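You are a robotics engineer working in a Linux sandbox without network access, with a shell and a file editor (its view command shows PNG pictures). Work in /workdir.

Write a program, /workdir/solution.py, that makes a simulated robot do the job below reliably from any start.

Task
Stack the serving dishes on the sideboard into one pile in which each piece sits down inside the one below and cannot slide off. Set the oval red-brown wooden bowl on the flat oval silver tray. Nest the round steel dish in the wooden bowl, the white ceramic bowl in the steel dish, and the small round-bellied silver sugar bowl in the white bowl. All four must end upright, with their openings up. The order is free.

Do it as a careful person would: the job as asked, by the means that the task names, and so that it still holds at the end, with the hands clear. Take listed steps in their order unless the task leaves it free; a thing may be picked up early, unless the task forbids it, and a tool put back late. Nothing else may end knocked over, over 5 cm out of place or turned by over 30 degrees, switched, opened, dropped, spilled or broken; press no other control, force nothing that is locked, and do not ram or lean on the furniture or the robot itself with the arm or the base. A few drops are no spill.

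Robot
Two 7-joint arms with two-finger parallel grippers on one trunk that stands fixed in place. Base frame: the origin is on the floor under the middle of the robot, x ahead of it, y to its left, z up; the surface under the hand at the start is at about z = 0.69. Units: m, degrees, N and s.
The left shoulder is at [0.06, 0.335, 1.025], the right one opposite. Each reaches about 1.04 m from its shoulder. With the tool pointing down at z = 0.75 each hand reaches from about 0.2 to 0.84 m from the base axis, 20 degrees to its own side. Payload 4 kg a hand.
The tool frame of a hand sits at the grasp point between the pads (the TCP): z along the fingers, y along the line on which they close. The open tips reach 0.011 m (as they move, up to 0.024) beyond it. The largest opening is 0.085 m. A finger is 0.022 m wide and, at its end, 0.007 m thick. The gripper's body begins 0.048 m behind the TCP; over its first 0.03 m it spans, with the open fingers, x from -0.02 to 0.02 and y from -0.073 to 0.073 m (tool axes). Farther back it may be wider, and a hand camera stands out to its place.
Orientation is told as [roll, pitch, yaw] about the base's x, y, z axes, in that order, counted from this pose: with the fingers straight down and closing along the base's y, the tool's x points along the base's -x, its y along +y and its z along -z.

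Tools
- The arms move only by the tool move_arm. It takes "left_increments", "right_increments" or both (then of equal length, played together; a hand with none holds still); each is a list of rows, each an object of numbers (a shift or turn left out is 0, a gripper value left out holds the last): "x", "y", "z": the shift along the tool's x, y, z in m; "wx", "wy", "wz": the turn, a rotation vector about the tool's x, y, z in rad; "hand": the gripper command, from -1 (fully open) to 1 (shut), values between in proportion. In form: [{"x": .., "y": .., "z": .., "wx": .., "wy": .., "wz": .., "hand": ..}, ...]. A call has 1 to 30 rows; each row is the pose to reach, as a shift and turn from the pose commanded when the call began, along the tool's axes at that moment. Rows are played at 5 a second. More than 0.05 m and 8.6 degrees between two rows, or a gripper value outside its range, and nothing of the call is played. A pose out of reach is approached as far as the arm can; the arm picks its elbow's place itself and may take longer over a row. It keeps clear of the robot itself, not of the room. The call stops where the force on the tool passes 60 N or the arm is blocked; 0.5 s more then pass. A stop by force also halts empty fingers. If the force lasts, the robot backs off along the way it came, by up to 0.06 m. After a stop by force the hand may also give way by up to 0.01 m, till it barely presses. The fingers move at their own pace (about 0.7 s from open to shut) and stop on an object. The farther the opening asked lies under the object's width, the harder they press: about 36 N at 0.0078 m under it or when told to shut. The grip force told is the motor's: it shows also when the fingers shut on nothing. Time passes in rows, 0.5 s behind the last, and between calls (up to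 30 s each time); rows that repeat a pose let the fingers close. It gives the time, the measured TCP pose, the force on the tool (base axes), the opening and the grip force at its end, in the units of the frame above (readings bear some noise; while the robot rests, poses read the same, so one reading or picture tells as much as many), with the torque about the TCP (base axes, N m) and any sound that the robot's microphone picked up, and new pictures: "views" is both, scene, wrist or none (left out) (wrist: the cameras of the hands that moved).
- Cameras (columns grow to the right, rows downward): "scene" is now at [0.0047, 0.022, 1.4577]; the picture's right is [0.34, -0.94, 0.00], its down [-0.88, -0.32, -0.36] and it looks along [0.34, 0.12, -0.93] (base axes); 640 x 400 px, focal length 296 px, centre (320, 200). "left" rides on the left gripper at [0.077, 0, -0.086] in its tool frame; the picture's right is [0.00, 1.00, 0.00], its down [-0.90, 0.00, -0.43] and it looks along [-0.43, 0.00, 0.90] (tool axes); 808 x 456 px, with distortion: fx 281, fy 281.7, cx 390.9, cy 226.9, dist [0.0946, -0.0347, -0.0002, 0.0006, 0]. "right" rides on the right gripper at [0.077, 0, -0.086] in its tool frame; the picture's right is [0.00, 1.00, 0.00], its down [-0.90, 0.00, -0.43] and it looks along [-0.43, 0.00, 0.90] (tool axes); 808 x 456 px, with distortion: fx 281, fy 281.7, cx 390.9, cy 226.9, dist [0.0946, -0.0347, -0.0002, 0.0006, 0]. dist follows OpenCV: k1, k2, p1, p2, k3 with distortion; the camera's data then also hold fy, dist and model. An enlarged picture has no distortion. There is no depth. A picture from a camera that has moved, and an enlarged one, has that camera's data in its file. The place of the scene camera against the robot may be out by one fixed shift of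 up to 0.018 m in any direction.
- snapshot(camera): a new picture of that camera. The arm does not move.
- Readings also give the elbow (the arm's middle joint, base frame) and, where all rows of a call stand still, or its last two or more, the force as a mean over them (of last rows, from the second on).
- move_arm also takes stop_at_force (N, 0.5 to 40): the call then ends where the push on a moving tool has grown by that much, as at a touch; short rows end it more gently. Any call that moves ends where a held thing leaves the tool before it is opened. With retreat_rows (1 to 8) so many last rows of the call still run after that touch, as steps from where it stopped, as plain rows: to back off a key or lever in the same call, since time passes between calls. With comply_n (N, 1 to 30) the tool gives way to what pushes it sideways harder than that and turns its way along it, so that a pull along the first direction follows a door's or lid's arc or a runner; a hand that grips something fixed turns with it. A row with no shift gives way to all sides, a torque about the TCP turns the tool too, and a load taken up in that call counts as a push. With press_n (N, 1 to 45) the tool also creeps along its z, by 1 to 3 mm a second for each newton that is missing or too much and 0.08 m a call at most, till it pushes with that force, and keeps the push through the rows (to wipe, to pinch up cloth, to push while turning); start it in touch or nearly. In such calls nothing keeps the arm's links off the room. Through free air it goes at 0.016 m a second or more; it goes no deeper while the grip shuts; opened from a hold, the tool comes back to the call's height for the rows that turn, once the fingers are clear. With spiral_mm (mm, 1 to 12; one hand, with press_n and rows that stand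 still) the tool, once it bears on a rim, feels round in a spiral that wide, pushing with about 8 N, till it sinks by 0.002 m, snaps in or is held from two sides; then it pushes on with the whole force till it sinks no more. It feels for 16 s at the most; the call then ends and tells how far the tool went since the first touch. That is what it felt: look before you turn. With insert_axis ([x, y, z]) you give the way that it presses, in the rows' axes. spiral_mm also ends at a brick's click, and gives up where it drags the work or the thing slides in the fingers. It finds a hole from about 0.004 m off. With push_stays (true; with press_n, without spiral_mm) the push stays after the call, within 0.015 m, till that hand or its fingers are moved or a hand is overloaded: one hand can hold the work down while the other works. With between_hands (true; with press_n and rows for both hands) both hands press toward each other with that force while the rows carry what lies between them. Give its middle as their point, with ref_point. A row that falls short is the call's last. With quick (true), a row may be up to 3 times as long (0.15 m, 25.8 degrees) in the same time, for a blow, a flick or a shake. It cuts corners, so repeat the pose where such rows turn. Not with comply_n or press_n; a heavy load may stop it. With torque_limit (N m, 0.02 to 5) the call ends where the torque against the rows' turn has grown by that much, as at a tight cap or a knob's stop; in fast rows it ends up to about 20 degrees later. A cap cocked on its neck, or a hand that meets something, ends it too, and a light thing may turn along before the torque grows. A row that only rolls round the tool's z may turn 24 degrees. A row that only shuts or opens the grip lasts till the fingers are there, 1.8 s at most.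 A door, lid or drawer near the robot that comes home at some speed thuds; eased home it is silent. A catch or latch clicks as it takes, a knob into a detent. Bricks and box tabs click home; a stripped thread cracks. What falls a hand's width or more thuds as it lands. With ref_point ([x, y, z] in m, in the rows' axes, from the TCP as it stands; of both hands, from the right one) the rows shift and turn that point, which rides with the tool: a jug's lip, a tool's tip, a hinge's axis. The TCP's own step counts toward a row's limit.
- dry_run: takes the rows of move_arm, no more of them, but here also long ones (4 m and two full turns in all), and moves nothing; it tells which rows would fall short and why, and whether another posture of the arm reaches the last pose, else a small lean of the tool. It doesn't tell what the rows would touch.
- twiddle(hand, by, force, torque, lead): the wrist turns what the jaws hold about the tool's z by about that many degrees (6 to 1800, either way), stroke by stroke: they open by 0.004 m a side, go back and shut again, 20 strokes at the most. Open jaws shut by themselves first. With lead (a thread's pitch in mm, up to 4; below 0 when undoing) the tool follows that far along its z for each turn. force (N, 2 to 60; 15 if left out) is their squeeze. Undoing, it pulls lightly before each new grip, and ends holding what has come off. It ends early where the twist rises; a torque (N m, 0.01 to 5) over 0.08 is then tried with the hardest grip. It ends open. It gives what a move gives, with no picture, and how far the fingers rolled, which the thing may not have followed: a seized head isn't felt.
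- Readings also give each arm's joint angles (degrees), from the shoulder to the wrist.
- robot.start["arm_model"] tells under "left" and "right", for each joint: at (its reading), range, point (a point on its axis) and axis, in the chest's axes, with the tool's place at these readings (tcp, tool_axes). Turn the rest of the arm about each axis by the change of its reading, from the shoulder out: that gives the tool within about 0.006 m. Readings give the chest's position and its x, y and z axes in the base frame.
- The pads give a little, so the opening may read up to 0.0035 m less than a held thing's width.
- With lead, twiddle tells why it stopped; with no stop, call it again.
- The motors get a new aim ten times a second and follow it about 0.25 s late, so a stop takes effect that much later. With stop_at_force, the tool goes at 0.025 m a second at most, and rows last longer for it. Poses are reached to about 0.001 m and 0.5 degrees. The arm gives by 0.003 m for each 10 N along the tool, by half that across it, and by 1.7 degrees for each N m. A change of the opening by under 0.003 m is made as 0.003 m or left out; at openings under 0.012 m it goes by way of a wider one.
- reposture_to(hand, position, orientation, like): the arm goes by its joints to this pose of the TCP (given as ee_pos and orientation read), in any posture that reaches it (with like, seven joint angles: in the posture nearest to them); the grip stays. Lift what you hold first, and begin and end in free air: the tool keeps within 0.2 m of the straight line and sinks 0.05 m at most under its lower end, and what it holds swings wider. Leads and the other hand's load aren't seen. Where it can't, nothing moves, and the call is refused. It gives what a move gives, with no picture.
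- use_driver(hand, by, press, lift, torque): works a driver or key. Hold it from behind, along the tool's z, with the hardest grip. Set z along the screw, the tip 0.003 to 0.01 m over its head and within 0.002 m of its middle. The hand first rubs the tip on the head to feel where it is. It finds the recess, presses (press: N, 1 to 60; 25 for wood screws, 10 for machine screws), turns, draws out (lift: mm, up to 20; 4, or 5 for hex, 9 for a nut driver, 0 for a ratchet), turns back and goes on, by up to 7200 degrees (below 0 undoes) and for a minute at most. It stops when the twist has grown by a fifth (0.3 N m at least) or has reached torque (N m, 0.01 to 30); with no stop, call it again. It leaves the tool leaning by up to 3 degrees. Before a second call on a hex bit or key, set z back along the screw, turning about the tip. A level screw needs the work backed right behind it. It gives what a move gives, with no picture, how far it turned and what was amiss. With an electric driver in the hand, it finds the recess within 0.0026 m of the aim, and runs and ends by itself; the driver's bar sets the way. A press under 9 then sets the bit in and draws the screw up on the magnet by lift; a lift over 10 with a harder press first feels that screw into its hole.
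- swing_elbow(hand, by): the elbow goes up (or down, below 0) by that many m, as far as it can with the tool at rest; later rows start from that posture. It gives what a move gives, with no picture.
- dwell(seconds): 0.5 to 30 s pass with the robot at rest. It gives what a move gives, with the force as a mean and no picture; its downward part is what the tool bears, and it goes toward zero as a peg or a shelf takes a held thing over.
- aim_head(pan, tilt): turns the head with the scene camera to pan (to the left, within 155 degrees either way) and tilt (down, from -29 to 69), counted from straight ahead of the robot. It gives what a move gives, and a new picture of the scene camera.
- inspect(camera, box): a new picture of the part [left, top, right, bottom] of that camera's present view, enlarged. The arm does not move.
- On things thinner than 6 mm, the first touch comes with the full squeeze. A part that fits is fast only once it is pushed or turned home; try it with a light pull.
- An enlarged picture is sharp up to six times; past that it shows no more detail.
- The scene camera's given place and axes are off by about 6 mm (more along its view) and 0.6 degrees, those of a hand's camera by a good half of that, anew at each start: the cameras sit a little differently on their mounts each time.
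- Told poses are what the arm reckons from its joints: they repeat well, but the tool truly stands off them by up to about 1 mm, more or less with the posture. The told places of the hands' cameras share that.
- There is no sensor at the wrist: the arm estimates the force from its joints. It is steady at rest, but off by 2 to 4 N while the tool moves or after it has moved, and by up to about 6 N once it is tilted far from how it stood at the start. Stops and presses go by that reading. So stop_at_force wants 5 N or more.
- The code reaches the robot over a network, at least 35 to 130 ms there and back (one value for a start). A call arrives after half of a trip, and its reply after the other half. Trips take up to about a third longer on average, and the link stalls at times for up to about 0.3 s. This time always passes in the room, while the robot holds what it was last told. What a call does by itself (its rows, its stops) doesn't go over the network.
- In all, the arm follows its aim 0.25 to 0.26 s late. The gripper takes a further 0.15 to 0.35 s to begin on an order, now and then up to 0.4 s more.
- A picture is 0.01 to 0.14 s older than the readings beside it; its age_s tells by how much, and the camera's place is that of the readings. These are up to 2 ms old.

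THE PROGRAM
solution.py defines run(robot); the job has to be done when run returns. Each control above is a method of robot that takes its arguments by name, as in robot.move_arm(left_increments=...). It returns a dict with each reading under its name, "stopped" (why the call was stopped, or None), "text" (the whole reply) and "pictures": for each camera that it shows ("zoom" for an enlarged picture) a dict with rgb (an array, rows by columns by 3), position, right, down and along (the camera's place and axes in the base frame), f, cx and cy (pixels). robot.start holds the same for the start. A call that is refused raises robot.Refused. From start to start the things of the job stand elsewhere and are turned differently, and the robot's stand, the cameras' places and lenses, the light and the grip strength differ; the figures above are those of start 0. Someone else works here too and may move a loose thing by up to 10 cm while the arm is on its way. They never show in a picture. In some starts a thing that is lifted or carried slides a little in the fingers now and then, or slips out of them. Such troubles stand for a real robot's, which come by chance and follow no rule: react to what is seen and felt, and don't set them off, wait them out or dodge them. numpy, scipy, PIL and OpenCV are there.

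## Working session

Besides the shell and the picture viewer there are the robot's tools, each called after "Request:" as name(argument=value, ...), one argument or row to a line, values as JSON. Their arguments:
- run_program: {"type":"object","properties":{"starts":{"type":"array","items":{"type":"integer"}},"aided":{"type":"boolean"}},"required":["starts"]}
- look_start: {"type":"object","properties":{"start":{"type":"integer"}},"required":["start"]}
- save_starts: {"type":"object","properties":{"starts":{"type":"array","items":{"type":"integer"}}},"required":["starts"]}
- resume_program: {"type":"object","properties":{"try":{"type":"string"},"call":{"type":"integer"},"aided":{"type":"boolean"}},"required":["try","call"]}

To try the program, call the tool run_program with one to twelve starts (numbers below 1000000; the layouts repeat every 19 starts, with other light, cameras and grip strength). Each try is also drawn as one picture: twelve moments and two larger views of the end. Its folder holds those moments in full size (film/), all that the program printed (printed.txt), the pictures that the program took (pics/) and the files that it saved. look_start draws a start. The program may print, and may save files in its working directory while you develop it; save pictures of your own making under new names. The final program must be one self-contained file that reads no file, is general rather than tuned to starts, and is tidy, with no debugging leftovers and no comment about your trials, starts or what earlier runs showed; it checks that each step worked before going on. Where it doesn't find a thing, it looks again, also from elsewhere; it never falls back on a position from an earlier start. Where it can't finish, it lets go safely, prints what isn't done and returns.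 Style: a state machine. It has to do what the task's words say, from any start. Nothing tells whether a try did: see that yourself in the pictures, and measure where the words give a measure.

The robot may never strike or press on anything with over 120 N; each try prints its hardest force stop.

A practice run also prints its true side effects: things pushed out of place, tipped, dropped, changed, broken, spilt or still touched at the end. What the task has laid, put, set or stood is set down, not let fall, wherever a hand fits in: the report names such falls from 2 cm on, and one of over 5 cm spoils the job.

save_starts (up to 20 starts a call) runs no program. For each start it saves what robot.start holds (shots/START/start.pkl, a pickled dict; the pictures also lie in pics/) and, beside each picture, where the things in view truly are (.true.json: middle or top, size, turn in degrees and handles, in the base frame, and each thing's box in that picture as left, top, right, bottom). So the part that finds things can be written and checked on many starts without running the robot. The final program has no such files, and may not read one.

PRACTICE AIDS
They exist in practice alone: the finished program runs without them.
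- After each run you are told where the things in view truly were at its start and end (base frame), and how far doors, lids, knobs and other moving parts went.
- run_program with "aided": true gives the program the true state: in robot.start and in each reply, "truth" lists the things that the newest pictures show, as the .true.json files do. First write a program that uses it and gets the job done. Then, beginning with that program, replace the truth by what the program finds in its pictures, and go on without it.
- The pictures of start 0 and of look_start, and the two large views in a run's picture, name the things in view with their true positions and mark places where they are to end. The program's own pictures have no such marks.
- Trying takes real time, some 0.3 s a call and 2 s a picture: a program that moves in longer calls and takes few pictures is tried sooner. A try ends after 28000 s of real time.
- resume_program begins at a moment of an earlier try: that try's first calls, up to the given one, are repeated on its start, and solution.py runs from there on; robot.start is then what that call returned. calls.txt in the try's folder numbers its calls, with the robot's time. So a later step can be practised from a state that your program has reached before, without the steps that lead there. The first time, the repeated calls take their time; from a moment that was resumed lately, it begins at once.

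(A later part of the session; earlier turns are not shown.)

```bash
cd /workdir && cat src/p5_job.py
```

```text
# ---------------------------------------------------------------- the job

LOOKOUTS = [((0.46, 0.16, 1.08), (15, 14, -28)), ((0.30, 0.30, 1.05), (0, -12, 10)),
            ((0.40, 0.55, 1.08), (-15, 8, 50)), ((0.42, 0.36, 1.05), (0, 25, 85)),
            ((0.31, 0.30, 1.09), (0, 20, 180))]  # for the left hand; it rests at the last
SWEEP_SHIFTS = [(0, 0, 0), (0.04, 0.08, 0), (-0.02, 0.05, 0.04)]  # to look from elsewhere after a sweep in vain
ELBOW_OUT = [-45, 26, -80, 87, 24, 88, 148]
SEARCH_AREA = (0.15, -0.9), (0.78, 0.85)
MOST_SETBACKS, MOST_GRIPS, MOST_LEGS = 20, 20, 10


def lookout(hand, position, angles):
    side = SIDE[hand]
    return Pose(np.multiply(position, (1, side, 1)), turn("xyz", np.multiply(angles, (side, 1, side))) @ TOOL_DOWN)


def around(pose, reach):
    return pose.p[:2] - reach, pose.p[:2] + reach


def piled_height(dish):
    return TABLE + TRAY.height + sum(each.seat for each in PILE[:PILE.index(dish) + 1])


def stands_at(pose, height):
    return abs(pose.p[2] - height) < 0.009 and pose.tilt < 10


def nested(dish, pose, base_pose, leeway):
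    """Whether a dish sits upright and all the way down in the one below."""
    offset = level(base_pose.p, base_pose.yaw).inverse().place(pose.p)[:2]
    centred = np.linalg.norm(offset / dish.play) < leeway
    aligned = not dish.oval or abs(wrapped(pose.yaw - base_pose.yaw, 180)) < 13 * leeway
    return centred and aligned and stands_at(pose, base_pose.p[2] + dish.seat)


def settled(fit, start):
    """Fit a dish that stands somewhere: level at a usual height, unless another pose fits much better."""
    anyhow = (0.006, 0.006, 0.005, 6, 6, 5)
    if start.tilt > LYING:
        return fit.refine(start, anyhow)
    height = min(TABLE + fit.dish.height, piled_height(fit.dish), key=lambda usual: abs(usual - start.p[2]))
    flat = fit.refine(level([*start.p[:2], height], start.yaw), (0.006, 0.006, 0, 0, 0, 5), rounds=9, count=200)
    if flat.quality > SURE and stands_at(start, TABLE + fit.dish.height):
        return flat
    free = fit.refine(start, anyhow)
    return free if free.quality > flat.quality + 0.2 and not stands_at(free.pose, height) else flat


class State(Enum):
    GET_READY = auto()
    SWEEP = auto()
    SURVEY = auto()
    CHOOSE = auto()
    REACH = auto()
    GRIP = auto()
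    CARRY = auto()
    LOWER = auto()
    PUT_BACK = auto()
    SET_DOWN = auto()
    RELEASE = auto()
    GIVE_UP = auto()
    END = auto()


# Where to go from a state in which the robot refuses a call; from all others, to GIVE_UP
WAY_OUT = {State.REACH: State.RELEASE, State.GRIP: State.RELEASE, State.CARRY: State.SET_DOWN,
           State.LOWER: State.SET_DOWN, State.SET_DOWN: State.RELEASE, State.GIVE_UP: State.END}


@dataclass
class Errand:
    """One dish on its way into its base, or, with no base, to some other place."""
    dish: Dish
    base: Dish
    hand: str
    pinched: Pose  # the dish in the tool's frame, as planned
    origin: Pose
    target: Pose
    legs: int = 0
    hitches: int = 0

    def __post_init__(self):
        self.lodged = self.pinched  # the same after its last slide
        self.held = self.pinched  # the same as last seen

    def tool_at(self, pose):
        return pose @ self.held.inverse()

    @property
    def loose(self):
        """Whether the dish has slid to the fingertips or swung far."""
        planned, now = (each.inverse().place(TIP * UP)[2] for each in (self.pinched, self.held))
        return now > planned + 0.012 or apart(self.held, self.pinched)[1] > 14

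    def watch(self, tool, own_view, far_view):
        """See how the dish lies in the hand: its wall can slide out of the pads and swing about their middle."""
        fit, pads = Fit(self.dish, [own_view.blurred(), far_view], in_hand=True), backed(tool, -0.012)
        best = stay = fit.refine(tool @ self.lodged, (0.001, 0.001, 0.0012, 1.5, 1, 1), pads, rounds=9, count=200)
        for slide in (0.004, 0.01, 0.018) if aside(best.pose, self.origin) > 0.01 else ():
            spread = (0.0015, 0.0015, 0.003, 2 + 400 * slide, 3 + 500 * slide, 1.5)
            slid = fit.refine(backed(tool, -slide) @ self.pinched, spread, pads)
            if slid.quality > max(best.quality, stay.quality + 0.1, FAINT):
                best, self.lodged = slid, tool.inverse() @ slid.pose
        if best.quality > FAINT:
            self.held = tool.inverse() @ best.pose


class Job:
    def __init__(self, robot):
        self.robot, self.arms = robot, Arms(robot)
        self.mounts = {}
        self.poses = {}
        self.bounds = np.full(GRID.shape[:2], LEVELS[-1], np.float32)
        self.clutter = self.bounds.copy()
        self.front = None
        self.errand = None
        self.close_views = []
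        self.bad_picks = []
        self.handled = []
        self.setbacks = 0
        self.vain_sweeps = 0

    def run(self):
        state = State.GET_READY
        while state is not State.END:
            try:
                state = getattr(self, state.name.lower())()
            except self.robot.Refused as refusal:
                state = self.setback(f"The robot refused: {refusal}", WAY_OUT.get(state, State.GIVE_UP))

    def setback(self, what, then, weight=1):
        print(what)
        self.setbacks += weight
        return then

    # ---- moving about

    def room(self, without=None):
        return Room(self.clutter, {dish: pose for dish, pose in self.poses.items() if dish is not without})

    def fly(self, hand, goal):
        """Take an empty hand over everything; where it comes down close to something, it feels its way."""
        room, opening = self.room(), self.arms.opening(hand)
        route = flight(hand, self.arms.tool(hand), goal, room, opening)
        if room.crowding(goal.place(hand_points(opening))):
            return self.arms.move(hand, route[:-1]) and self.arms.move(hand, [goal], 0.015, guard=12)
        return self.arms.move(hand, route)

    def straighten(self, hand, yaw=127):
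        """Lift the hand to its own side and bring its arm into the posture with the elbow out."""
        goal, joints = lookout(hand, (0.42, 0.3, 1.1), (0, 0, yaw)), np.subtract(ELBOW_OUT, [0] * 6 + [yaw])
        if apart(self.arms.tool(hand), goal)[0] > 0.005:
            self.fly(hand, goal)
        if abs(joints - self.arms.readings[hand + "_joint angles"]).max() > 15:
            try:
                self.arms.call("reposture_to", hand=hand, position=goal.p.tolist(),
                               orientation=[0, 0, SIDE[hand] * yaw], like=joints.tolist())
            except self.robot.Refused:
                print(f"The {hand} arm keeps its posture.")

    def rest(self):
        """Both hands to their resting lookouts, the lower one first."""
        for hand in sorted(SIDE, key=lambda each: self.arms.tool(each).p[2]):
            goal = lookout(hand, *LOOKOUTS[-1])
            if apart(self.arms.tool(hand), goal)[0] > 0.005:
                self.straighten(hand)
                self.fly(hand, goal)
            if self.arms.opening(hand) < 0.08:
                self.arms.grip(hand, FULL_OPENING)

    def stand_by(self, hand, *work):
        """Post the idle hand as a lookout, well clear of the other hand's poses."""
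        reached = [SIDE[hand] * point[1] for tool in work for point in (tool.p, backed(tool, WRIST).p)]
        goal = lookout(hand, (0.31, max(max(reached) + 0.3, 0.3), 1.07), (12, 18, 180))
        if apart(self.arms.tool(hand), goal)[0] > 0.015:
            self.fly(hand, goal)

    # ---- finding the dishes

    def look(self, hand):
        picture = self.robot.snapshot(camera=hand)["pictures"][hand]
        own, far = self.arms.tool(hand), self.arms.tool(other(hand))
        view = View(picture, [own.place(part) for part in finger_parts(self.arms.opening(hand))]
                    + [far.place(hand_points(self.arms.opening(other(hand))))])
        view.remount(self.mounts.get(hand, np.zeros(6)))
        return view

    def find(self, dish, views, everywhere=False):
        """Where a dish is now, or None. It may stand under the next one of the pile."""
        known, upper = self.poses.get(dish), NEXT.get(dish)
        hiders = [self.poses[each].place(body(each)) for each in PILE[PILE.index(dish) + 1:] if each in self.poses]
        cover = self.poses.get(upper)
        if not (known and cover and stands_at(cover, piled_height(upper))):
            covered = known and cover and aside(known, cover) < 0.05 and cover.p[2] > known.p[2]
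            return self.find_bare(Fit(dish, views, hiders), everywhere) or (known if covered else None)
        if upper.a > dish.a:
            # The wider dish hides this one, but can stand so high only on it.
            return level(cover.p - upper.seat * UP)
        edge = Fit(dish, views, hiders, "shaded" if dish is TRAY else None)
        under = edge.refine(level([*cover.p[:2], piled_height(dish)], known.yaw), (0.008, 0.008, 0, 0, 0, 5))
        if aside(known, cover) < 0.04:
            stay = edge.refine(known, (0.001, 0.001, 0, 0, 0, 1))
            if under.quality > max(stay.quality + 0.2, LIKELY):
                return under.pose
            if stay.quality > FAINT:
                return known
        return self.find_bare(Fit(dish, views, hiders), everywhere) or (under.pose if under.quality > LIKELY else None)

    def find_bare(self, fit, everywhere):
        """Where a dish stands in the open, or None. The place where it was last known is tried first."""
        dish, known = fit.dish, self.poses.get(fit.dish)
        best = stay = settled(fit, known) if known else Sighting(None, 0, 0)
        if stay.quality < SURE or stay.seen < 0.5:
            starts = fit.search(TABLE + dish.height, *(SEARCH_AREA if everywhere else around(known, 0.16)))
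            if dish not in (TRAY, WOOD) and WOOD in self.poses:
                starts += fit.search(piled_height(dish), *around(self.poses[WOOD], 0.12), keep=1)
            ranked = sorted((settled(fit, start) for start in starts), key=lambda each: -each.support)
            if ranked[0].support > max(stay.support, 0) + 0.3:
                best = ranked[0]
            if dish in self.handled and best.quality < SURE + 0.1:
                places = fit.search_belly(*around(known, 0.22)) if dish is SUGAR else [each.pose for each in ranked[:2]]
                fallen = max(map(fit.topple, places), key=lambda each: each.support)
                if fallen.support > max(best.support, 0.4) + 0.4 and fallen.pose.tilt > 6:
                    best = fallen
        if best.support > 0.3:
            return fit.face_handle(best.pose) if dish is SUGAR else best.pose
        return known if stay.support > -0.15 else None

    def find_all(self, views, everywhere=False):
        """Bring the dishes' poses up to date, from the top of the pile down. Gives those that weren't found."""
        missing = []
        for dish in reversed(PILE):
            pose = self.find(dish, views, everywhere)
            if pose:
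                self.poses[dish] = pose
            else:
                missing.append(dish)
        return missing

    def map_clutter(self, views):
        carve(self.bounds, views, self.poses)
        self.clutter = solid(self.bounds, self.poses)

    def open_links(self):
        """The dishes that aren't nested yet, each with its base, from the bottom up."""
        links, leeway = [], 1.0
        for base, dish in reversed(NEXT.items()):
            if {dish, base} <= self.poses.keys() and nested(dish, self.poses[dish], self.poses[base], leeway):
                leeway = 1.5  # what lies under this one is harder to see
            else:
                links.insert(0, (dish, base))
        return links

    # ---- planning an errand

    def seat_in(self, dish, base, yaw):
        """The pose in which a dish sits in its base; a single handle gets some room."""
        return level([*self.poses[base].p[:2], piled_height(dish)], yaw) @ level((-0.06 * sum(dish.handles), 0, 0))

    def hindrance(self, dish, base):
        """The dish that has to be stood on the sideboard before this one can be nested, or None."""
        pose, seat = self.poses[dish], self.seat_in(dish, base, self.poses[base].yaw)
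        needed = footprint(dish, pose) | footprint(dish, seat) | footprint(base, self.poses[base])
        for upper in PILE[:PILE.index(dish):-1]:
            if (footprint(upper, self.poses[upper]) & needed).sum() > 8:
                return upper
        if aside(pose, seat) > base.b:
            return dish if pose.tilt > LYING else None
        return dish if self.handled[-2:] == [dish, dish] else None

    def plan_aside(self, dish, near):
        ys = [pose.p[1] for pose in self.poses.values()]
        spot = self.room(dish).free_spot(dish, near, self.front, (min(ys) - 0.4, max(ys)))
        return None if spot is None else self.plan(dish, None, [level(spot, yaw) for yaw in range(0, 360, 15)])

    def plan_nesting(self, dish, base):
        yaws = self.poses[base].yaw + np.arange(0, 360, 180 if dish.oval else 15)
        return self.plan(dish, base, [self.seat_in(dish, base, yaw) for yaw in yaws])

    def plan(self, dish, base, targets):
        """The best hand, grasp and target that the arm can carry through, or None."""
        pose, room = self.poses[dish], self.room(dish)
        entering, leaving = (np.vstack([points, points - 0.06 * UP])
                             for points in map(hand_points, (ENTRY_OPENING, EXIT_OPENING)))
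        options = []
        for grasp, awkward in grasps(dish, (0, 25, -25, 50, -50) if pose.tilt > LYING else (0,)):
            pick, places = pose @ grasp, [target @ grasp for target in targets]
            tight = awkward + 3 * (room.crowding(pick.place(entering))
                                   + room.crowding(np.array([place.place(leaving) for place in places])))
            for hand in SIDE:
                failed = sum(hand == each and apart(pick, bad)[0] < 0.04 for each, bad in self.bad_picks)
                costs = tight + 5 * failed + strain(hand, pick) + [
                    strain(hand, place) + abs(swing(hand, pick, place)) / 150 for place in places]
                if costs.min() < 50:
                    errand = Errand(dish, base, hand, grasp.inverse(), pose, targets[costs.argmin()])
                    options.append((costs.min(), errand, None))
        while options:  # cheapest first; an option goes back into the list once its carry is known
            options.sort(key=lambda option: option[0])
            cost, errand, route = options.pop(0)
            hand, pick, place = errand.hand, errand.tool_at(pose), errand.tool_at(errand.target)
            if route is None:
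                effort, route = haul(hand, dish, pose, errand.target, errand.held, room, self.front)
                options.append((cost + effort, errand, route))
                continue
            self.stand_by(other(hand), pick, place)
            self.straighten(hand)
            way_in = flight(hand, self.arms.tool(hand), backed(pick, 0.06), room, ENTRY_OPENING)
            if self.arms.can_reach(hand, [*way_in, pick, pick, *route, backed(place, 0.06), place]):
                return errand
        return None

    def hitch(self, what):
        """Try once more with the dish in hand, or else put it back."""
        self.errand.hitches += 1
        return State.CARRY if self.errand.hitches < 4 else self.setback(what, State.PUT_BACK)

    # ---- states

    def get_ready(self):
        for hand in sorted(SIDE, key=lambda each: SIDE[each] * self.arms.tool(each).p[1]):
            self.straighten(hand, 0)
        return State.SWEEP

    def sweep(self):
        """Look from many sides: set the cameras right, find the dishes and map the clutter."""
        views, shift = [], SWEEP_SHIFTS[self.vain_sweeps % len(SWEEP_SHIFTS)]
        for hand in SIDE:
            own = []
            for position, angles in LOOKOUTS:
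                self.fly(hand, lookout(hand, np.add(position, shift), angles))
                own.append(self.look(hand))
            if hand not in self.mounts:
                self.mounts[hand] = mount_error(own, self.arms.tool(hand))
                for view in own:
                    view.remount(self.mounts[hand])
            views += own
        missing = self.find_all(views, everywhere=True)
        if missing:
            self.vain_sweeps += 1
            again = State.GET_READY if self.setbacks < MOST_SETBACKS else State.GIVE_UP
            return self.setback("Not found: " + ", ".join(dish.name for dish in missing), again, 6)
        self.bounds[:] = LEVELS[-1]
        self.map_clutter(views)
        if self.front is None:
            self.front = min(pose.p[0] for pose in self.poses.values())
        return State.CHOOSE

    def survey(self):
        """A quick look from the resting places, to check the last step and to see what has moved."""
        self.rest()
        views, self.close_views = self.close_views + [self.look(hand) for hand in SIDE], []
        if self.find_all(views):
            return State.GET_READY
        self.map_clutter(views)
        return State.CHOOSE

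    def choose(self):
        links = self.open_links()
        if not links:
            print("The pile is complete.")
            return State.END
        if self.setbacks >= MOST_SETBACKS or len(self.handled) >= MOST_GRIPS:
            return State.GIVE_UP
        dish, base = links[0]
        if hindrance := self.hindrance(dish, base):
            dish = hindrance
            self.errand = self.plan_aside(dish, self.poses[dish].p)
        else:
            self.errand = (self.plan_nesting(dish, base)
                           or self.plan_aside(dish, (self.poses[dish].p + self.poses[base].p) / 2))
        if self.errand is None:
            return self.setback(f"No way to move the {dish.name}.", State.GET_READY, 4)
        if self.errand.base is None:
            return self.setback(f"The {dish.name} has to go to a free spot first.", State.REACH)
        if aside(self.errand.origin, self.errand.target) < 0.05:
            return self.setback(f"The {dish.name} doesn't sit right.", State.REACH)
        return State.REACH

    def reach(self):
        """Bring the open fingers over the rim, with a look at the dish before and after the way down."""
        errand = self.errand
        dish, hand = errand.dish, errand.hand

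        def still_there():
            sighting = settled(Fit(dish, [self.look(hand)]), errand.origin)
            shift, angle = apart(sighting.pose, errand.origin)
            return sighting.pose if sighting.quality > LIKELY and shift < 0.012 and angle < 12 else None

        self.arms.grip(hand, ENTRY_OPENING)
        if not self.fly(hand, backed(errand.tool_at(errand.origin), 0.06)):
            self.bad_picks.append((hand, errand.tool_at(errand.origin)))
            return self.setback(f"The hand didn't get to the {dish.name}.", State.SURVEY)
        pose = still_there()
        if not pose:
            return self.setback(f"The {dish.name} isn't where it was.", State.SURVEY)
        if aside(pose, errand.origin) > 0.005:
            errand.origin = self.poses[dish] = pose
        pick = errand.tool_at(errand.origin)
        if not self.arms.move(hand, [backed(pick, 0.04), pick], 0.006, guard=9):
            self.bad_picks.append((hand, pick))
            return self.setback(f"The fingers met something at the {dish.name}.", State.RELEASE)
        if errand.origin.tilt < LYING and not still_there():
            return self.setback(f"The {dish.name} isn't between the fingers.", State.RELEASE)
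        return State.GRIP

    def grip(self):
        dish, hand = self.errand.dish, self.errand.hand
        self.handled.append(dish)
        self.arms.grip(hand, 0)
        if not self.arms.holding(hand) or self.arms.opening(hand) > dish.wall:
            self.bad_picks.append((hand, self.arms.tool(hand)))
            return self.setback(f"The fingers didn't get the {dish.name} alone.", State.RELEASE)
        self.arms.move(hand, [self.arms.tool(hand).shifted(0.025 * UP)], 0.012)
        return State.CARRY

    def carry(self):
        """Look at the dish in the hand and at its base, then go one stretch of the way."""
        errand = self.errand
        dish, base, hand = errand.dish, errand.base, errand.hand
        tool = self.arms.tool(hand)
        self.poses[dish] = tool @ errand.held
        if not self.arms.holding(hand):
            return self.setback(f"The {dish.name} slipped out.", State.RELEASE)
        views = [self.look(hand), self.look(other(hand))]
        errand.watch(tool, *views)
        pose = self.poses[dish] = tool @ errand.held
        room = self.room(dish)
        if (errand.loose or errand.hitches) and room.is_free(dish, pose) and pose.p[0] > self.front - 0.02:
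            return self.setback(f"The {dish.name} needs a new grip.", State.SET_DOWN)
        base_pose = base and self.find(base, views)
        if base_pose and aside(base_pose, self.poses[base]) > 0.008:
            spin = wrapped(base_pose.yaw - self.poses[base].yaw, 180) if dish.oval else 0
            self.poses[base] = base_pose
            errand.target, room = self.seat_in(dish, base, errand.target.yaw + spin), self.room(dish)
        route = haul(hand, dish, pose, errand.target, errand.held, room, self.front)[1]
        if aside(pose, errand.target) < 0.015 and apart(tool, route[-1])[1] < 10:
            return State.LOWER if base_pose or not base else self.hitch(f"The {base.name} isn't to be seen.")
        gone = np.cumsum([apart(first, last)[0] for first, last in zip([tool, *route], route)])
        leg = route if gone[-1] < 0.3 else route[:np.searchsorted(gone, min(0.3, gone[-1] - 0.2)) + 1]
        arrived = self.arms.move(hand, leg, 0.028, guard=12 if errand.loose else None)
        errand.legs += 1
        if (not arrived or errand.legs > MOST_LEGS) and self.arms.holding(hand):
            return self.hitch(f"The {dish.name} can't be carried on.")
        return State.CARRY

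    def lower(self):
        errand = self.errand
        hand, place = errand.hand, errand.tool_at(errand.target)
        above = place.shifted((self.arms.tool(hand).p[2] - place.p[2]) * UP)
        self.arms.move(hand, [above, place.shifted(-0.002 * UP)], 0.005, guard=7)
        self.poses[errand.dish] = self.arms.tool(hand) @ errand.held
        if self.arms.holding(hand) and self.arms.tool(hand).p[2] - place.p[2] > 0.011:
            self.arms.move(hand, [above], 0.015)
            return self.hitch(f"The {errand.dish.name} doesn't go down.")
        return State.RELEASE

    def put_back(self):
        """Take the dish back to where it stood, unless that is what has failed."""
        errand = self.errand
        self.bad_picks.append((errand.hand, errand.tool_at(errand.origin)))
        if errand.target is errand.origin:
            return State.SET_DOWN
        errand.base, errand.target = None, errand.origin
        errand.legs = errand.hitches = 0
        return State.CARRY

    def set_down(self):
        """Lower the dish, as it hangs, onto what is under it."""
        errand = self.errand
        dish, hand = errand.dish, errand.hand
        tool, pose = self.arms.tool(hand), self.poses[dish]
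        standing = self.poses[dish] = level([*pose.p[:2], TABLE + dish.height], pose.yaw)
        drop = backed(tool, -TIP).p[2] - backed(errand.tool_at(standing), -TIP).p[2]
        self.arms.move(hand, [tool.shifted(-drop * UP)], 0.005, guard=7)
        return State.RELEASE

    def release(self):
        """Loosen the grip so that the dish settles between the pads, then open it and back away."""
        hand = self.errand.hand
        width = self.arms.opening(hand)
        if self.arms.holding(hand):
            self.arms.grip(hand, width + 0.005)
            self.arms.grip(hand, max(EXIT_OPENING, width + 0.012))
        elif width < EXIT_OPENING - 0.002:
            self.arms.grip(hand, EXIT_OPENING)
        self.arms.move(hand, [backed(self.arms.tool(hand), 0.08)], 0.015, guard=12)
        self.close_views = [self.look(hand), self.look(other(hand))]
        return State.SURVEY

    def give_up(self):
        for dish, base in self.open_links():
            print(f"Not done: the {dish.name} doesn't sit in the {base.name}.")
        self.rest()
        return State.END


def run(robot):
    Job(robot).run()
```

```bash
cd /workdir && cat src/p1_base.py src/p4_arms.py; ls runs/032_start107 runs/032_start107/film; cat runs/032_start107/printed.txt
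```

```text
"""Stack the serving dishes: tray, wooden bowl, steel dish, white bowl, sugar bowl.

The hand cameras find each dish by fitting its rim to the pictures. A state machine then
builds the pile from the bottom up, one dish at a time, and checks every step.
"""
from copy import copy
from dataclasses import dataclass
from enum import Enum, auto
from itertools import combinations, product

import cv2
import numpy as np
from scipy.spatial.transform import Rotation

TABLE = 0.69
UP = np.array([0.0, 0.0, 1.0])
TOOL_DOWN = np.diag([-1.0, 1.0, -1.0])
SIDE = {"left": 1.0, "right": -1.0}
FULL_OPENING, ENTRY_OPENING, EXIT_OPENING = 0.085, 0.036, 0.022
TIP = 0.024  # shut fingertips beyond the TCP
WRIST = 0.31  # middle of the wrist behind the TCP
LYING = 35  # tilt from which a dish counts as fallen over


# ---------------------------------------------------------------- dishes and poses

@dataclass(frozen=True)
class Dish:
    name: str
    colour: str
    a: float  # outer half axes of the rim
    b: float
    height: float
    profile: tuple  # how far the outside stands out from the rim, at even steps down to the foot, in mm
    line: tuple  # a second line that shows inside: how far in from the rim and how far under it
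    seat: float = 0.0  # height of the rim over the rim of the dish below, when nested
    play: tuple = (0.02, 0.02)  # how far off the middle of that dish it may sit, along and across
    lean: float = 0.0  # outward lean of fingers that pinch the wall, in degrees
    depth: float = 0.0  # how far the fingertips go below the rim
    wall: float = 0.008  # the most that the fingers' opening reads on its wall
    handles: tuple = ()  # where handles end on the x axis
    squareness: float = 2.0  # exponent of the rim's outline

    @property
    def oval(self):
        return self.a != self.b

    @property
    def span(self):
        return max([self.a, *self.handles])

    def rim(self, grow=0.0, count=48):
        points = ring(1, 1, 0, count)
        points /= np.linalg.norm(points, self.squareness, axis=1, keepdims=True)
        return points * (self.a + grow, self.b + grow, 0)

    def rings(self, count):
        """The outside of the dish as rings from the rim down."""
        depths = np.linspace(0, self.height, len(self.profile))
        return np.array([self.rim(grow / 1000, count) - depth * UP for grow, depth in zip(self.profile, depths)])


TRAY = Dish("silver tray", "metal", 0.138, 0.0683, 0.011, (0, -6), (0.001, 0.001), squareness=2.7)
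WOOD = Dish("wooden bowl", "red", 0.117, 0.0775, 0.058, (0, -1, -5, -10, -14, -21, -33), (0.004, 0.002),
            seat=0.050, play=(0.028, 0.013), lean=20, depth=0.027, wall=0.0095, handles=(0.143, -0.143))
STEEL = Dish("steel dish", "metal", 0.0755, 0.0755, 0.042, (0, -3, -5, -7, -9, -11, -14), (0.0125, 0.029),
             seat=0.008, play=(0.014, 0.012), lean=19, depth=0.024)
WHITE = Dish("white bowl", "white", 0.0783, 0.0783, 0.059, (0, -0.5, -3, -6, -9, -15, -33), (0.003, 0.001),
             seat=0.031, lean=14, depth=0.026)
SUGAR = Dish("sugar bowl", "dark", 0.0365, 0.0365, 0.077, (0, 2, 7, 8, 3, -3, -11), (0.003, 0.009),
             seat=0.024, lean=-16, depth=0.023, wall=0.016, handles=(0.067,))
PILE = (TRAY, WOOD, STEEL, WHITE, SUGAR)
NEXT = dict(zip(PILE, PILE[1:]))


@dataclass(frozen=True)
class Pose:
    """A place and three axes. For a dish: the middle of its rim, with z out of the opening."""
    p: np.ndarray
    R: np.ndarray

    def __matmul__(self, other):
        return Pose(self.p + self.R @ other.p, self.R @ other.R)

    def inverse(self):
        return Pose(-self.R.T @ self.p, self.R.T)

    def shifted(self, by):
        return Pose(self.p + by, self.R)

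    def place(self, points):
        return points @ self.R.T + self.p

    @property
    def yaw(self):
        return np.degrees(np.arctan2(self.R[1, 0] - self.R[0, 1], self.R[0, 0] + self.R[1, 1]))

    @property
    def tilt(self):
        return np.degrees(np.arccos(np.clip(self.R[2, 2], -1, 1)))


def other(hand):
    return "left" if hand == "right" else "right"


def turn(axes, degrees):
    return Rotation.from_euler(axes, degrees, degrees=True).as_matrix()


def wrapped(degrees, period=360):
    return (degrees + period / 2) % period - period / 2


def between(first, last, share):
    change = Rotation.from_matrix(last.R @ first.R.T).as_rotvec()
    return Pose(first.p + share * (last.p - first.p), Rotation.from_rotvec(share * change).as_matrix() @ first.R)


def apart(first, last):
    """Distance (m) and angle (degrees) between two poses."""
    return np.linalg.norm(last.p - first.p), np.degrees(Rotation.from_matrix(last.R @ first.R.T).magnitude())


def aside(first, last):
    """Distance between two poses as seen from above."""
    return np.linalg.norm((last.p - first.p)[:2])


def level(p, yaw=0.0):
    return Pose(np.asarray(p, float), turn("z", yaw))


def ring(a, b, z=0.0, count=48):
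    t = np.linspace(0, 2 * np.pi, count, endpoint=False)
    return np.c_[a * np.cos(t), b * np.sin(t), np.full(count, z)]


def unit(vectors):
    return vectors / np.linalg.norm(vectors, axis=-1, keepdims=True)


def outward(outline):
    """Unit normals of a level, closed outline."""
    return unit(np.cross(np.roll(outline, -1, 0) - np.roll(outline, 1, 0), UP))


def body(dish, count=24):
    """Points on the outside of a dish, in its own frame."""
    return dish.rings(count)[::min(3, len(dish.profile) - 1)].reshape(-1, 3)


def handles(dish):
    """Points on a dish's flat tabs or on its loop of a handle."""
    ys, zs = ((-0.018, 0, 0.018), (-0.004,)) if dish.oval else ((0,), (-0.015, -0.035))
    return np.array([[x, y, z] for end in dish.handles for x in np.linspace(end, 0.85 * end, 3)
                     for y in ys for z in zs]).reshape(-1, 3)


# ---------------------------------------------------------------- moving

def paced(start, waypoints, step):
    """Rows along the waypoints that start and end softly and lie at most step apart."""
    poses = [start, *waypoints]
    most_angle = min(8.0, 250 * step)
    efforts = [max(distance / step, angle / most_angle, 1e-6) for distance, angle in map(apart, poses, waypoints)]
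    marks = np.r_[0, np.cumsum(efforts)]
    count = int(np.ceil(marks[-1] * np.pi / 2))
    places = np.interp(marks[-1] * (1 - np.cos(np.pi * np.arange(1, count + 1) / count)) / 2, marks, range(len(poses)))
    return [between(poses[i], poses[i + 1], place - i) for place in places for i in [min(int(place), len(poses) - 2)]]


class Arms:
    """Moves the hands through poses in the base frame and keeps the newest readings."""

    def __init__(self, robot):
        self.robot = robot
        self.readings = dict(robot.start)

    def call(self, control, **arguments):
        reply = getattr(self.robot, control)(**arguments)
        self.readings.update(reply)
        return reply

    def tool(self, hand):
        return Pose(np.array(self.readings[hand + "_ee_pos"], float),
                    turn("xyz", self.readings[hand + "_orientation"]) @ TOOL_DOWN)

    def opening(self, hand):
        return self.readings[hand + "_grip_width"]

    def holding(self, hand):
        return self.opening(hand) > 0.001 and self.readings[hand + "_grip_force"] > 8

    def rows(self, hand, poses):
        back, before, rows = self.tool(hand).inverse(), np.zeros(3), []
        for pose in poses:
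            step = back @ pose
            spin = Rotation.from_matrix(step.R).as_rotvec()
            long_way = spin * (1 - 2 * np.pi / max(np.linalg.norm(spin), 1e-9))
            before = min(spin, long_way, key=lambda option: np.linalg.norm(option - before))
            rows.append(dict(zip(("x", "y", "z", "wx", "wy", "wz"), map(float, [*step.p, *before]))))
        return {hand + "_increments": rows}

    def move(self, hand, waypoints, step=0.045, guard=None):
        """Go through the waypoints. True if the last one was reached without a stop."""
        poses = paced(self.tool(hand), waypoints, step)
        options = {"stop_at_force": guard} if guard else {}
        for first in range(0, len(poses), 30):
            part = poses[first:first + 30]
            reply = self.call("move_arm", **self.rows(hand, part), **options)
            distance, angle = apart(self.tool(hand), part[-1])
            if reply["stopped"] or distance > 0.006 or angle > 3:
                return False
        return True

    def can_reach(self, hand, waypoints):
        chosen = [waypoints[i] for i in np.unique(np.linspace(0, len(waypoints) - 1, 30).round().astype(int))]
        try:
            return "short" not in self.robot.dry_run(**self.rows(hand, chosen))["text"]
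        except self.robot.Refused:
            return False

    def grip(self, hand, opening):
        order = float(np.clip(1 - 2 * opening / FULL_OPENING, -1, 1))
        self.call("move_arm", **{hand + "_increments": [{"hand": order}] * 3})
runs/032_start107:
calls.txt
film
film.png
log.pkl
pics
printed.txt
solution.py
trace.txt

runs/032_start107/film:
00_0s.png
01_34s.png
02_54s.png
03_88s.png
04_108s.png
05_132s.png
06_160s.png
07_191s.png
08_230s.png
09_257s.png
10_306s.png
11_349s.png
The pile is complete.
```

```bash
cd /workdir && cat src/p2_see.py
```

```text
# ---------------------------------------------------------------- seeing

SURE, LIKELY, FAINT = 1.12, 0.8, 0.52  # qualities of a sighting

# Straight edges on one half of the open hand that its camera sees, end to end, in the tool frame
HAND_EDGES = np.reshape([
    11.5, 43.7, 4.8, 11.5, 43.7, -27.6,      -10.7, 42.7, 5.1, -10.7, 42.6, -26.7,
    11.4, 48.9, 4.8, 11.4, 49.0, -27.2,      6.8, 42.5, 9.6, -5.3, 42.6, 9.8,
    11.5, 43.8, -27.7, 11.4, 48.4, -27.8,    7.4, 44.3, -27.8, 7.4, 48.0, -27.5,
    13.9, 33.4, -45.2, 13.9, 26.0, -53.9,    12.4, 1.2, -52.4, 12.4, 7.7, -50.7,
    12.4, 8.2, -50.7, 12.4, 15.0, -50.7,     12.3, 14.8, -50.8, 12.4, 14.8, -53.0], (-1, 2, 3)) / 1000


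def ramp(value, zero, one):
    return np.clip((value - zero) / (one - zero), 0, 1)


def packed(image):
    """An image with values from -1 to 1, in one byte each."""
    return np.rint(127 * np.clip(image, -1, 1) + 128).astype(np.uint8)


def unpacked(image):
    return (image.astype(np.float32) - 128) / 127


def sample(image, pixels):
    """The values of a packed image at some pixels; zero outside it."""
    return unpacked(cv2.remap(image, pixels, None, cv2.INTER_LINEAR, borderValue=(128, 128, 128)))


def colour_classes(log):
    """How well each pixel of a logarithmic picture fits each colour, from 0 to 1."""
    r, g, b = cv2.split(cv2.GaussianBlur(log, (0, 0), 1.0))
    red, yellow = r - g, g - b
    table = ramp(yellow, 0.55, 0.8) * ramp(red, 0.62, 0.52)
    table_light = float(np.average(g, weights=table * np.exp(2 * g) + 1))
    return {"shaded": 1 - table,
            "red": ramp(red, 0.38, 0.52) * ramp(red - yellow, -0.35, -0.1),
            "metal": ramp(yellow, 0.8, 0.6) * ramp(red, 0.42, 0.3) * ramp(g, 2.9, 3.4),
            "white": ramp(red + yellow, 0.5, 0.3) * ramp(g, 4.3, 4.8),
            "dark": ramp(g - table_light, -0.3, -0.65)}


def edge_field(log, blur):
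    """Edge direction as a double angle; its length is near 1 on the crest of an edge."""
    smooth = cv2.GaussianBlur(log, (0, 0), blur)
    gx, gy = (cv2.Scharr(smooth, -1, *order, scale=1 / 32) for order in ((1, 0), (0, 1)))
    xx, yy, xy = ((first * second).sum(2) for first, second in ((gx, gx), (gy, gy), (gx, gy)))
    strength = np.sqrt(xx + yy) + 1e-6
    crest = cv2.dilate(strength, np.ones((5, 5), np.uint8)) + 0.03 / (1 + blur)
    return np.dstack([xx - yy, 2 * xy]) / (strength * crest)[..., None]


class View:
    """One picture of a hand camera, as packed images of its tones, colours, edges and of what no hand hides."""

    def __init__(self, picture, hidden_by):
        self.origin = np.array(picture["position"], float)
        self.axes = np.array([picture["right"], picture["down"], picture["along"]], float)
        self.focal = np.array([picture["f"], picture.get("fy", picture["f"])], np.float32)
        self.centre = np.array([picture["cx"], picture["cy"]], np.float32)
        self.dist = [float(k) for k in picture.get("dist", [0] * 5)]
        log = np.log(cv2.GaussianBlur(picture["rgb"].astype(np.float32), (0, 0), 0.7) + 12)
        self.tones = packed((log - 4.1) / 1.6)
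        self.colours = {name: packed(image) for name, image in colour_classes(log).items()}
        self.edges = [packed(edge_field(log, blur)) for blur in (0.6, 2.0)]
        self.clear = packed(np.ones(log.shape[:2]))
        self.clear = self.clear_of(hidden_by, 6)

    def blurred(self):
        """The view with coarse edges alone, for a dish so near that small errors of its shape look large."""
        view = copy(self)
        view.edges = [self.edges[1]] * 2
        return view

    def local(self, points):
        return (points - self.origin) @ self.axes.T

    def lens(self, local):
        """Pixels of points in the camera's axes; those that it can't see land far outside."""
        local = local.astype(np.float32)
        depth = np.maximum(local[..., 2], 1e-3)
        x, y = local[..., 0] / depth, local[..., 1] / depth
        k1, k2, p1, p2, k3 = self.dist
        r2 = np.minimum(x * x + y * y, 3.0)
        gain = 1 + r2 * (k1 + r2 * (k2 + r2 * k3))
        bent = np.stack([x * gain + 2 * p1 * x * y + p2 * (r2 + 2 * x * x),
                         y * gain + p1 * (r2 + 2 * y * y) + 2 * p2 * x * y], -1)
        return np.clip(bent * self.focal + self.centre, -4000, 4000)

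    def project(self, points):
        return self.lens(self.local(points))

    def remount(self, mount):
        """Correct the camera's place by a shift and a turn along its own axes."""
        self.origin = self.origin + mount[:3] @ self.axes
        self.axes = Rotation.from_rotvec(mount[3:]).as_matrix().T @ self.axes

    def features(self):
        """Rays in the camera's axes, and descriptors, of distinct spots in the picture."""
        grey = cv2.createCLAHE(2.0, (6, 4)).apply(self.tones.mean(2).astype(np.uint8))
        finder = cv2.SIFT_create(2000, contrastThreshold=0.02)
        spots, descriptors = finder.detectAndCompute(grey, self.clear - packed(0))
        if len(spots) < 2:
            return None
        bent = (np.array([spot.pt for spot in spots]) - 0.25 - self.centre) / self.focal
        flat = cv2.undistortPoints(bent[:, None], np.eye(3), np.array(self.dist))[:, 0]
        rays = np.c_[flat, np.ones(len(flat))]
        return rays / np.linalg.norm(rays, axis=1, keepdims=True), descriptors

    def clear_of(self, bodies, margin):
        """The clear part of the picture, less what some convex bodies cover."""
        covered = np.zeros_like(self.clear)
        for points in bodies:
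            ahead = points[self.local(points)[:, 2] > 0.01]
            if len(ahead) > 2:
                cv2.fillConvexPoly(covered, cv2.convexHull(self.project(ahead).round().astype(np.int32)), 1)
        return np.where(cv2.dilate(covered, np.ones((2 * margin + 1,) * 2, np.uint8)), packed(0), self.clear)

    def bare_wood(self):
        """A packed image of where the sideboard's top shows."""
        wooden = (unpacked(self.colours["shaded"]) < 0.5) & (unpacked(self.clear) > 0)
        green = unpacked(self.tones[..., 1])
        bright = green > (np.median(green[wooden]) - 0.28 if wooden.any() else 1)
        return cv2.erode(packed(wooden & bright), np.ones((5, 5), np.uint8))


def along_edge(field, pixels, ahead):
    """Near 1 where an edge of the picture runs from each pixel toward the one ahead of it."""
    dx, dy = np.moveaxis(ahead - pixels, -1, 0)
    value = sample(field, pixels)
    return (value[..., 0] * (dy * dy - dx * dx) - value[..., 1] * 2 * dx * dy) / (dx * dx + dy * dy + 1e-9)


def climb(merit, rounds, count):
    """The best six numbers near zero, by cross-entropy search; merit(tries, coarse) rates many at once."""
    rng = np.random.default_rng(0)
    mean, root = np.zeros(6), np.eye(6)
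    for done in range(rounds):
        tries = mean + rng.standard_normal((count, 6)) @ root.T
        best = tries[np.argsort(-merit(tries, done < rounds // 3))[:count // 12]]
        root = np.linalg.cholesky((best - mean).T @ (best - mean) / len(best) + 1e-5 * np.eye(6))
        mean = best.mean(0)
    return mean


def mount_from_scene(views):
    """A camera's error on its mount and the doubt that is left: rays to the same spot from two views must meet."""
    doubt = np.array([0.0025] * 3 + [0.005] * 3)
    found = [(view, *features) for view in views if (features := view.features())]
    pairs = []
    for (first, rays1, described1), (second, rays2, described2) in combinations(found, 2):
        matches = [(m.queryIdx, m.trainIdx) for m, runner_up in cv2.BFMatcher().knnMatch(described1, described2, k=2)
                   if m.distance < 0.8 * runner_up.distance]
        if matches:
            i, j = np.transpose(matches)
            pairs.append((first, second, rays1[i], rays2[j]))

    def misses(mount):
        R = Rotation.from_rotvec(mount[3:]).as_matrix()
        parts = [[]]
        for first, second, rays1, rays2 in pairs:
            base = second.origin - first.origin + mount[:3] @ (second.axes - first.axes)
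            rays1, rays2 = rays1 @ R.T @ first.axes, rays2 @ R.T @ second.axes
            normal1, normal2 = np.cross(base, rays1), np.cross(base, rays2)
            parts.append((normal1 * rays2).sum(1) / np.sqrt((normal1 ** 2 + normal2 ** 2).sum(1)) * first.focal[0])
        return np.concatenate(parts)

    miss = misses(np.zeros(6))
    slope = np.stack([misses(step) - miss for step in np.diag(doubt)], 1)
    x = np.zeros(6)
    for tolerance in np.geomspace(3, 0.6, 25):
        weight = np.exp(-0.5 * ((miss + slope @ x) / tolerance) ** 2) / (3 * tolerance ** 2)
        covariance = np.linalg.inv(slope.T @ (slope * weight[:, None]) + np.eye(6))
        x = -covariance @ slope.T @ (weight * miss)
    return x * doubt, doubt[:, None] * np.linalg.cholesky(covariance)


def mount_error(views, tool):
    """Sharpen that with the edges of the open hand, which stand still in the views; tool belongs to the last."""
    mount, doubt = mount_from_scene(views)
    ends = np.concatenate([HAND_EDGES, HAND_EDGES * (1, -1, 1)])
    points = views[-1].local(tool.place(np.linspace(ends[:, 0], ends[:, 1], 8)))
    fields = np.mean([view.edges for view in views], 0).round().astype(np.uint8)

    def merit(tries, coarse):
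        mounts = mount + 3 * tries @ doubt.T
        seen = (points - mounts[:, None, None, :3]) @ Rotation.from_rotvec(mounts[:, 3:]).as_matrix()[:, None]
        pixels = views[-1].lens(seen)
        here, ahead = (part.reshape(len(tries), -1, 2) for part in (pixels[:, :-1], pixels[:, 1:]))
        return along_edge(fields[int(coarse)], here, ahead).mean(1) - 0.01 * (tries ** 2).sum(1)

    return mount + 3 * doubt @ climb(merit, 15, 1500)


def box(xs, ys, zs):
    return np.array([[x, y, z] for x in xs for y in ys for z in zs])


def finger_parts(opening):
    """Convex parts of the hand that its own camera sees, in the tool frame."""
    half = opening / 2
    parts = [box((-0.02, 0.02), (-0.03, 0.03), (-0.1, -0.062))]
    for s in (1, -1):
        parts.append(box((-0.012, 0.012), (s * half, s * (half + 0.01)), (-0.03, TIP - 0.15 * opening)))
        parts.append(np.vstack([box((-0.016, 0.016), (s * half, s * (half + 0.027)), (-0.03,)),
                                box((-0.018, 0.018), (s * 0.4 * half, s * 0.065), (-0.07,))]))
    return parts


class Probe:
    """Reads one view along curves that are given in a dish's frame, for many poses of the dish at once."""

    def __init__(self, view, clear, p, R, coarse):
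        self.view, self.clear, self.edges = view, clear, view.edges[coarse]
        self.origins, self.axes = view.local(p)[:, None], (view.axes @ R).transpose(0, 2, 1)
        self.eyes = ((view.origin - p)[:, None] @ R)[:, 0]

    def pixels(self, points):
        return self.view.lens(points @ self.axes + self.origins)

    def seen(self, pixels):
        return sample(self.clear, pixels).mean(1)

    def on_edge(self, pixels, ahead):
        return (along_edge(self.edges, pixels, ahead) * sample(self.clear, pixels)).mean(1)

    def on_ring(self, pixels):
        return self.on_edge(pixels, pixels + np.roll(pixels, 1, 1) - np.roll(pixels, -1, 1))

    def coloured(self, colour, points):
        pixels = self.pixels(points)
        return ((sample(self.view.colours[colour], pixels) - 0.5) * sample(self.clear, pixels)).mean(1)

    def tone(self, pixels):
        """The mean brightness of the pixels that show."""
        clear = sample(self.clear, pixels)
        return (sample(self.view.tones, pixels).mean(2) * clear).sum(1) / (clear.sum(1) + 1)


def belly_cues(probe):
    """What one view says for the outline of the sugar bowl's belly, and how much of that shows."""
    half_axes, middle, circle = np.array([0.0448, 0.0448, 0.037]), -0.0365 * UP, ring(1, 1, 0, 40)
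    sight = ((probe.eyes - middle) / half_axes)[:, None]
    sine = np.minimum(1 / np.linalg.norm(sight, axis=2, keepdims=True), 0.9)
    sight, across = unit(sight), unit(np.cross(sight, (0.001, 0, 1)))
    around_sight = circle[:, :1] * across + circle[:, 1:2] * np.cross(sight, across)
    pixels = probe.pixels(middle + half_axes * (sine * sight + np.sqrt(1 - sine ** 2) * around_sight))
    return 1.35 * probe.on_ring(pixels), probe.seen(pixels)


def sugar_cues(probe):
    """The same for all of it, standing or lying: its belly, its foot, and its bright rim round the dark mouth."""
    evidence, seen = belly_cues(probe)
    rim, mouth, foot = (probe.pixels(ring(radius, radius, z, 40))
                        for radius, z in ((0.036, 0), (0.018, 0), (0.023, -0.0755)))
    facing = np.clip(unit(probe.eyes)[:, 2], 0, 0.7)
    contrast = (probe.tone(rim) - probe.tone(mouth)) * probe.seen(rim) * ramp(facing, 0.1, 0.35)
    return evidence + (0.63 + facing) * probe.on_ring(rim) + 0.45 * probe.on_ring(foot) + 0.72 * contrast, seen


def peaks(p, merit, keep, spacing):
    """The indices of the best few of some points that lie well apart as seen from above."""
    found = []
    for _ in range(keep):
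        found.append(merit.argmax())
        merit = np.where(np.linalg.norm((p - p[found[-1]])[:, :2], axis=1) < spacing, -np.inf, merit)
    return found


class Fit:
    """Rates poses of one dish against some views, leaving out what other things hide."""

    def __init__(self, dish, views, hidden_by=(), colour=None, in_hand=False):
        self.dish, self.views, self.colour = dish, views, colour or dish.colour
        self.cues = sugar_cues if dish is SUGAR and not in_hand else self.rim_cues
        self.clear = [view.clear_of(hidden_by, 2) for view in views]
        self.rings = dish.rings(40).astype(np.float32)
        self.normals = outward(self.rings[0])
        self.mouth = dish.rim(-0.01, 40)
        self.line = dish.rim(-dish.line[0], 40) - dish.line[1] * UP

    def silhouette(self, eyes):
        """For each eye, given in the dish's frame, the outermost point that it sees on each meridian."""
        out = (self.rings * self.normals).sum(2) - (eyes @ self.normals.T)[:, None]
        down = np.maximum(eyes[:, 2, None] - self.rings[:, 0, 2], 0.001)
        return self.rings[(out / down[..., None]).argmax(1), np.arange(len(self.normals))]

    def rim_cues(self, probe):
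        """What one view says for a dish that opens upward: its outline, its rim and the colours within and without."""
        outline = self.silhouette(probe.eyes)
        pixels = probe.pixels(outline)
        evidence = 0.7 * probe.on_edge(pixels, probe.pixels(outline + 0.002 * np.cross(UP, self.normals)))
        evidence += 0.35 * (probe.on_ring(probe.pixels(self.rings[0])) + probe.on_ring(probe.pixels(self.line)))
        for weight, points in ((0.7, self.mouth[::2]), (0.3, 0.5 * self.rings[0, ::5]),
                               (-0.5, (outline + 0.007 * self.normals)[:, 1::2])):
            evidence += weight * probe.coloured(self.colour, points)
        return evidence, probe.seen(pixels)

    def rate(self, cues, p, R, coarse):
        """Per pose, the evidence for it and the number of whole outlines that the views show."""
        return np.sum([cues(Probe(view, clear, p, R, coarse)) for view, clear in zip(self.views, self.clear)], 0)

    def refine(self, start, spread, frame=None, rounds=12, count=400):
        """Best pose near start; spread is the doubt about its shift (m) and turn (degrees) in a frame."""
        frame = frame or level(start.p)

        def poses(tries):
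            steps = tries * spread
            R = Rotation.from_rotvec(steps[:, 3:] @ frame.R.T, degrees=True).as_matrix()
            return frame.place(steps[:, :3]) + R @ (start.p - frame.p), R @ start.R

        def merit(tries, coarse):
            evidence, seen = self.rate(self.cues, *poses(tries), coarse)
            return evidence / max(np.median(seen), 1) - 0.01 * (tries ** 2).sum(1)

        p, R = poses(climb(merit, rounds, count)[None])
        evidence, seen = self.rate(self.cues, p, R, False)
        pose = Pose(p[0], R[0])
        if not self.dish.oval:
            pose = Pose(pose.p, pose.R @ turn("z", -(start.inverse() @ pose).yaw))
        return Sighting(pose, evidence[0] / max(seen[0], 0.3), seen[0])

    def face_handle(self, pose):
        """The pose turned so that its x axis lies along the handle, which stands out from what is beside it."""
        turned = [pose @ level(np.zeros(3), yaw) for yaw in range(0, 360, 3)]
        if pose.tilt > LYING:  # it has rolled till the handle is underneath
            return min(turned, key=lambda each: each.R[2, 0])
        spoke = np.array([[0.051, 0, -0.011], [0.057, 0, -0.012], [0.063, 0, -0.017], [0.065, 0, -0.025]])
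        contrast, seen = 0, 0.5
        for view, clear in zip(self.views, self.clear):
            lines = [view.project(np.array([each.place(spoke + (0, side, 0)) for each in turned]))
                     for side in (0, -0.008, 0.008)]
            middle, left, right = (sample(view.tones, px) for px in lines)
            visible = np.min([sample(clear, px) for px in lines], 0)
            ridge = np.sqrt(np.maximum(((middle - left) * (middle - right)).sum(2), 0))
            contrast += (np.minimum(ridge, 0.375) * visible).mean(1)
            seen += visible.mean(1)
        return turned[np.argmax(contrast / seen)]

    def search(self, height, low, high, keep=3):
        """The likeliest level poses with the rim at this height, between two corners (x, y)."""
        dish = self.dish
        step = dish.b / 8
        xy = np.mgrid[low[0]:high[0]:step, low[1]:high[1]:step].reshape(2, -1).T
        p = np.c_[xy, np.full(len(xy), height)]
        within, around = ring(0.75 * dish.b, 0.75 * dish.b, 0, 8), ring(dish.a + 0.02, dish.a + 0.02, 0, 8)
        tint, seen = np.zeros(len(p)), np.ones(len(p))
        for view, clear in zip(self.views, self.clear):
            colour = packed((unpacked(view.colours[self.colour]) - 0.5) * unpacked(clear))
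            for part in np.array_split(np.arange(len(p)), 1 + len(p) // 20000):
                inner, outer = view.project(p[part, None] + within), view.project(p[part, None] + around)
                tint[part] += (sample(colour, inner) - 0.7 * sample(colour, outer)).mean(1)
                seen[part] += sample(clear, inner).mean(1)
        p = p[np.argsort(-tint / seen)[:1500]]
        yaws = np.arange(0, 180, 10) if dish.oval else [0]
        ratings = [self.rate(self.cues, p, turn("z", yaw)[None], True) for yaw in yaws]
        merit = np.array([evidence / (seen + 0.5) for evidence, seen in ratings])
        return [level(p[i], yaws[merit[:, i].argmax()]) for i in peaks(p, merit.max(0), keep, 0.6 * dish.b)]

    def search_belly(self, low, high):
        """Level poses of the sugar bowl with the belly where it likely is, however the bowl lies."""
        grid = np.mgrid[low[0]:high[0]:0.006, low[1]:high[1]:0.006, 0:0.06:0.016]
        p = grid.reshape(3, -1).T + (TABLE + SUGAR.height) * UP
        parts = np.array_split(p, 1 + len(p) // 3000)
        evidence, seen = np.hstack([self.rate(belly_cues, part, np.eye(3)[None], True) for part in parts])
        return [level(p[i]) for i in peaks(p, evidence / (seen + 0.5), 6, 0.03)]

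    def topple(self, upright):
        """The best pose of a dish that leans or lies about where an upright pose has it."""
        tilt, rise = (55, 0) if self.dish is SUGAR else (28, 0.012)
        down = self.dish.height / 2 * UP
        middle, spread = upright.p - down + rise * UP, np.repeat([0.007, 10], 3)
        starts = [Pose(middle, Rotation.from_rotvec(axis, degrees=True).as_matrix() @ upright.R) @ level(down)
                  for axis in ring(tilt, tilt, 0, 12)]
        rough = [self.refine(start, spread, level(middle), rounds=9, count=200) for start in starts]
        return self.refine(max(rough, key=lambda each: each.support).pose, 0.4 * spread)


@dataclass(frozen=True)
class Sighting:
    pose: Pose
    quality: float
    seen: float

    @property
    def support(self):
        """Above zero where the views speak for the pose, below where they speak against it."""
        return (self.quality - LIKELY) * self.seen
```

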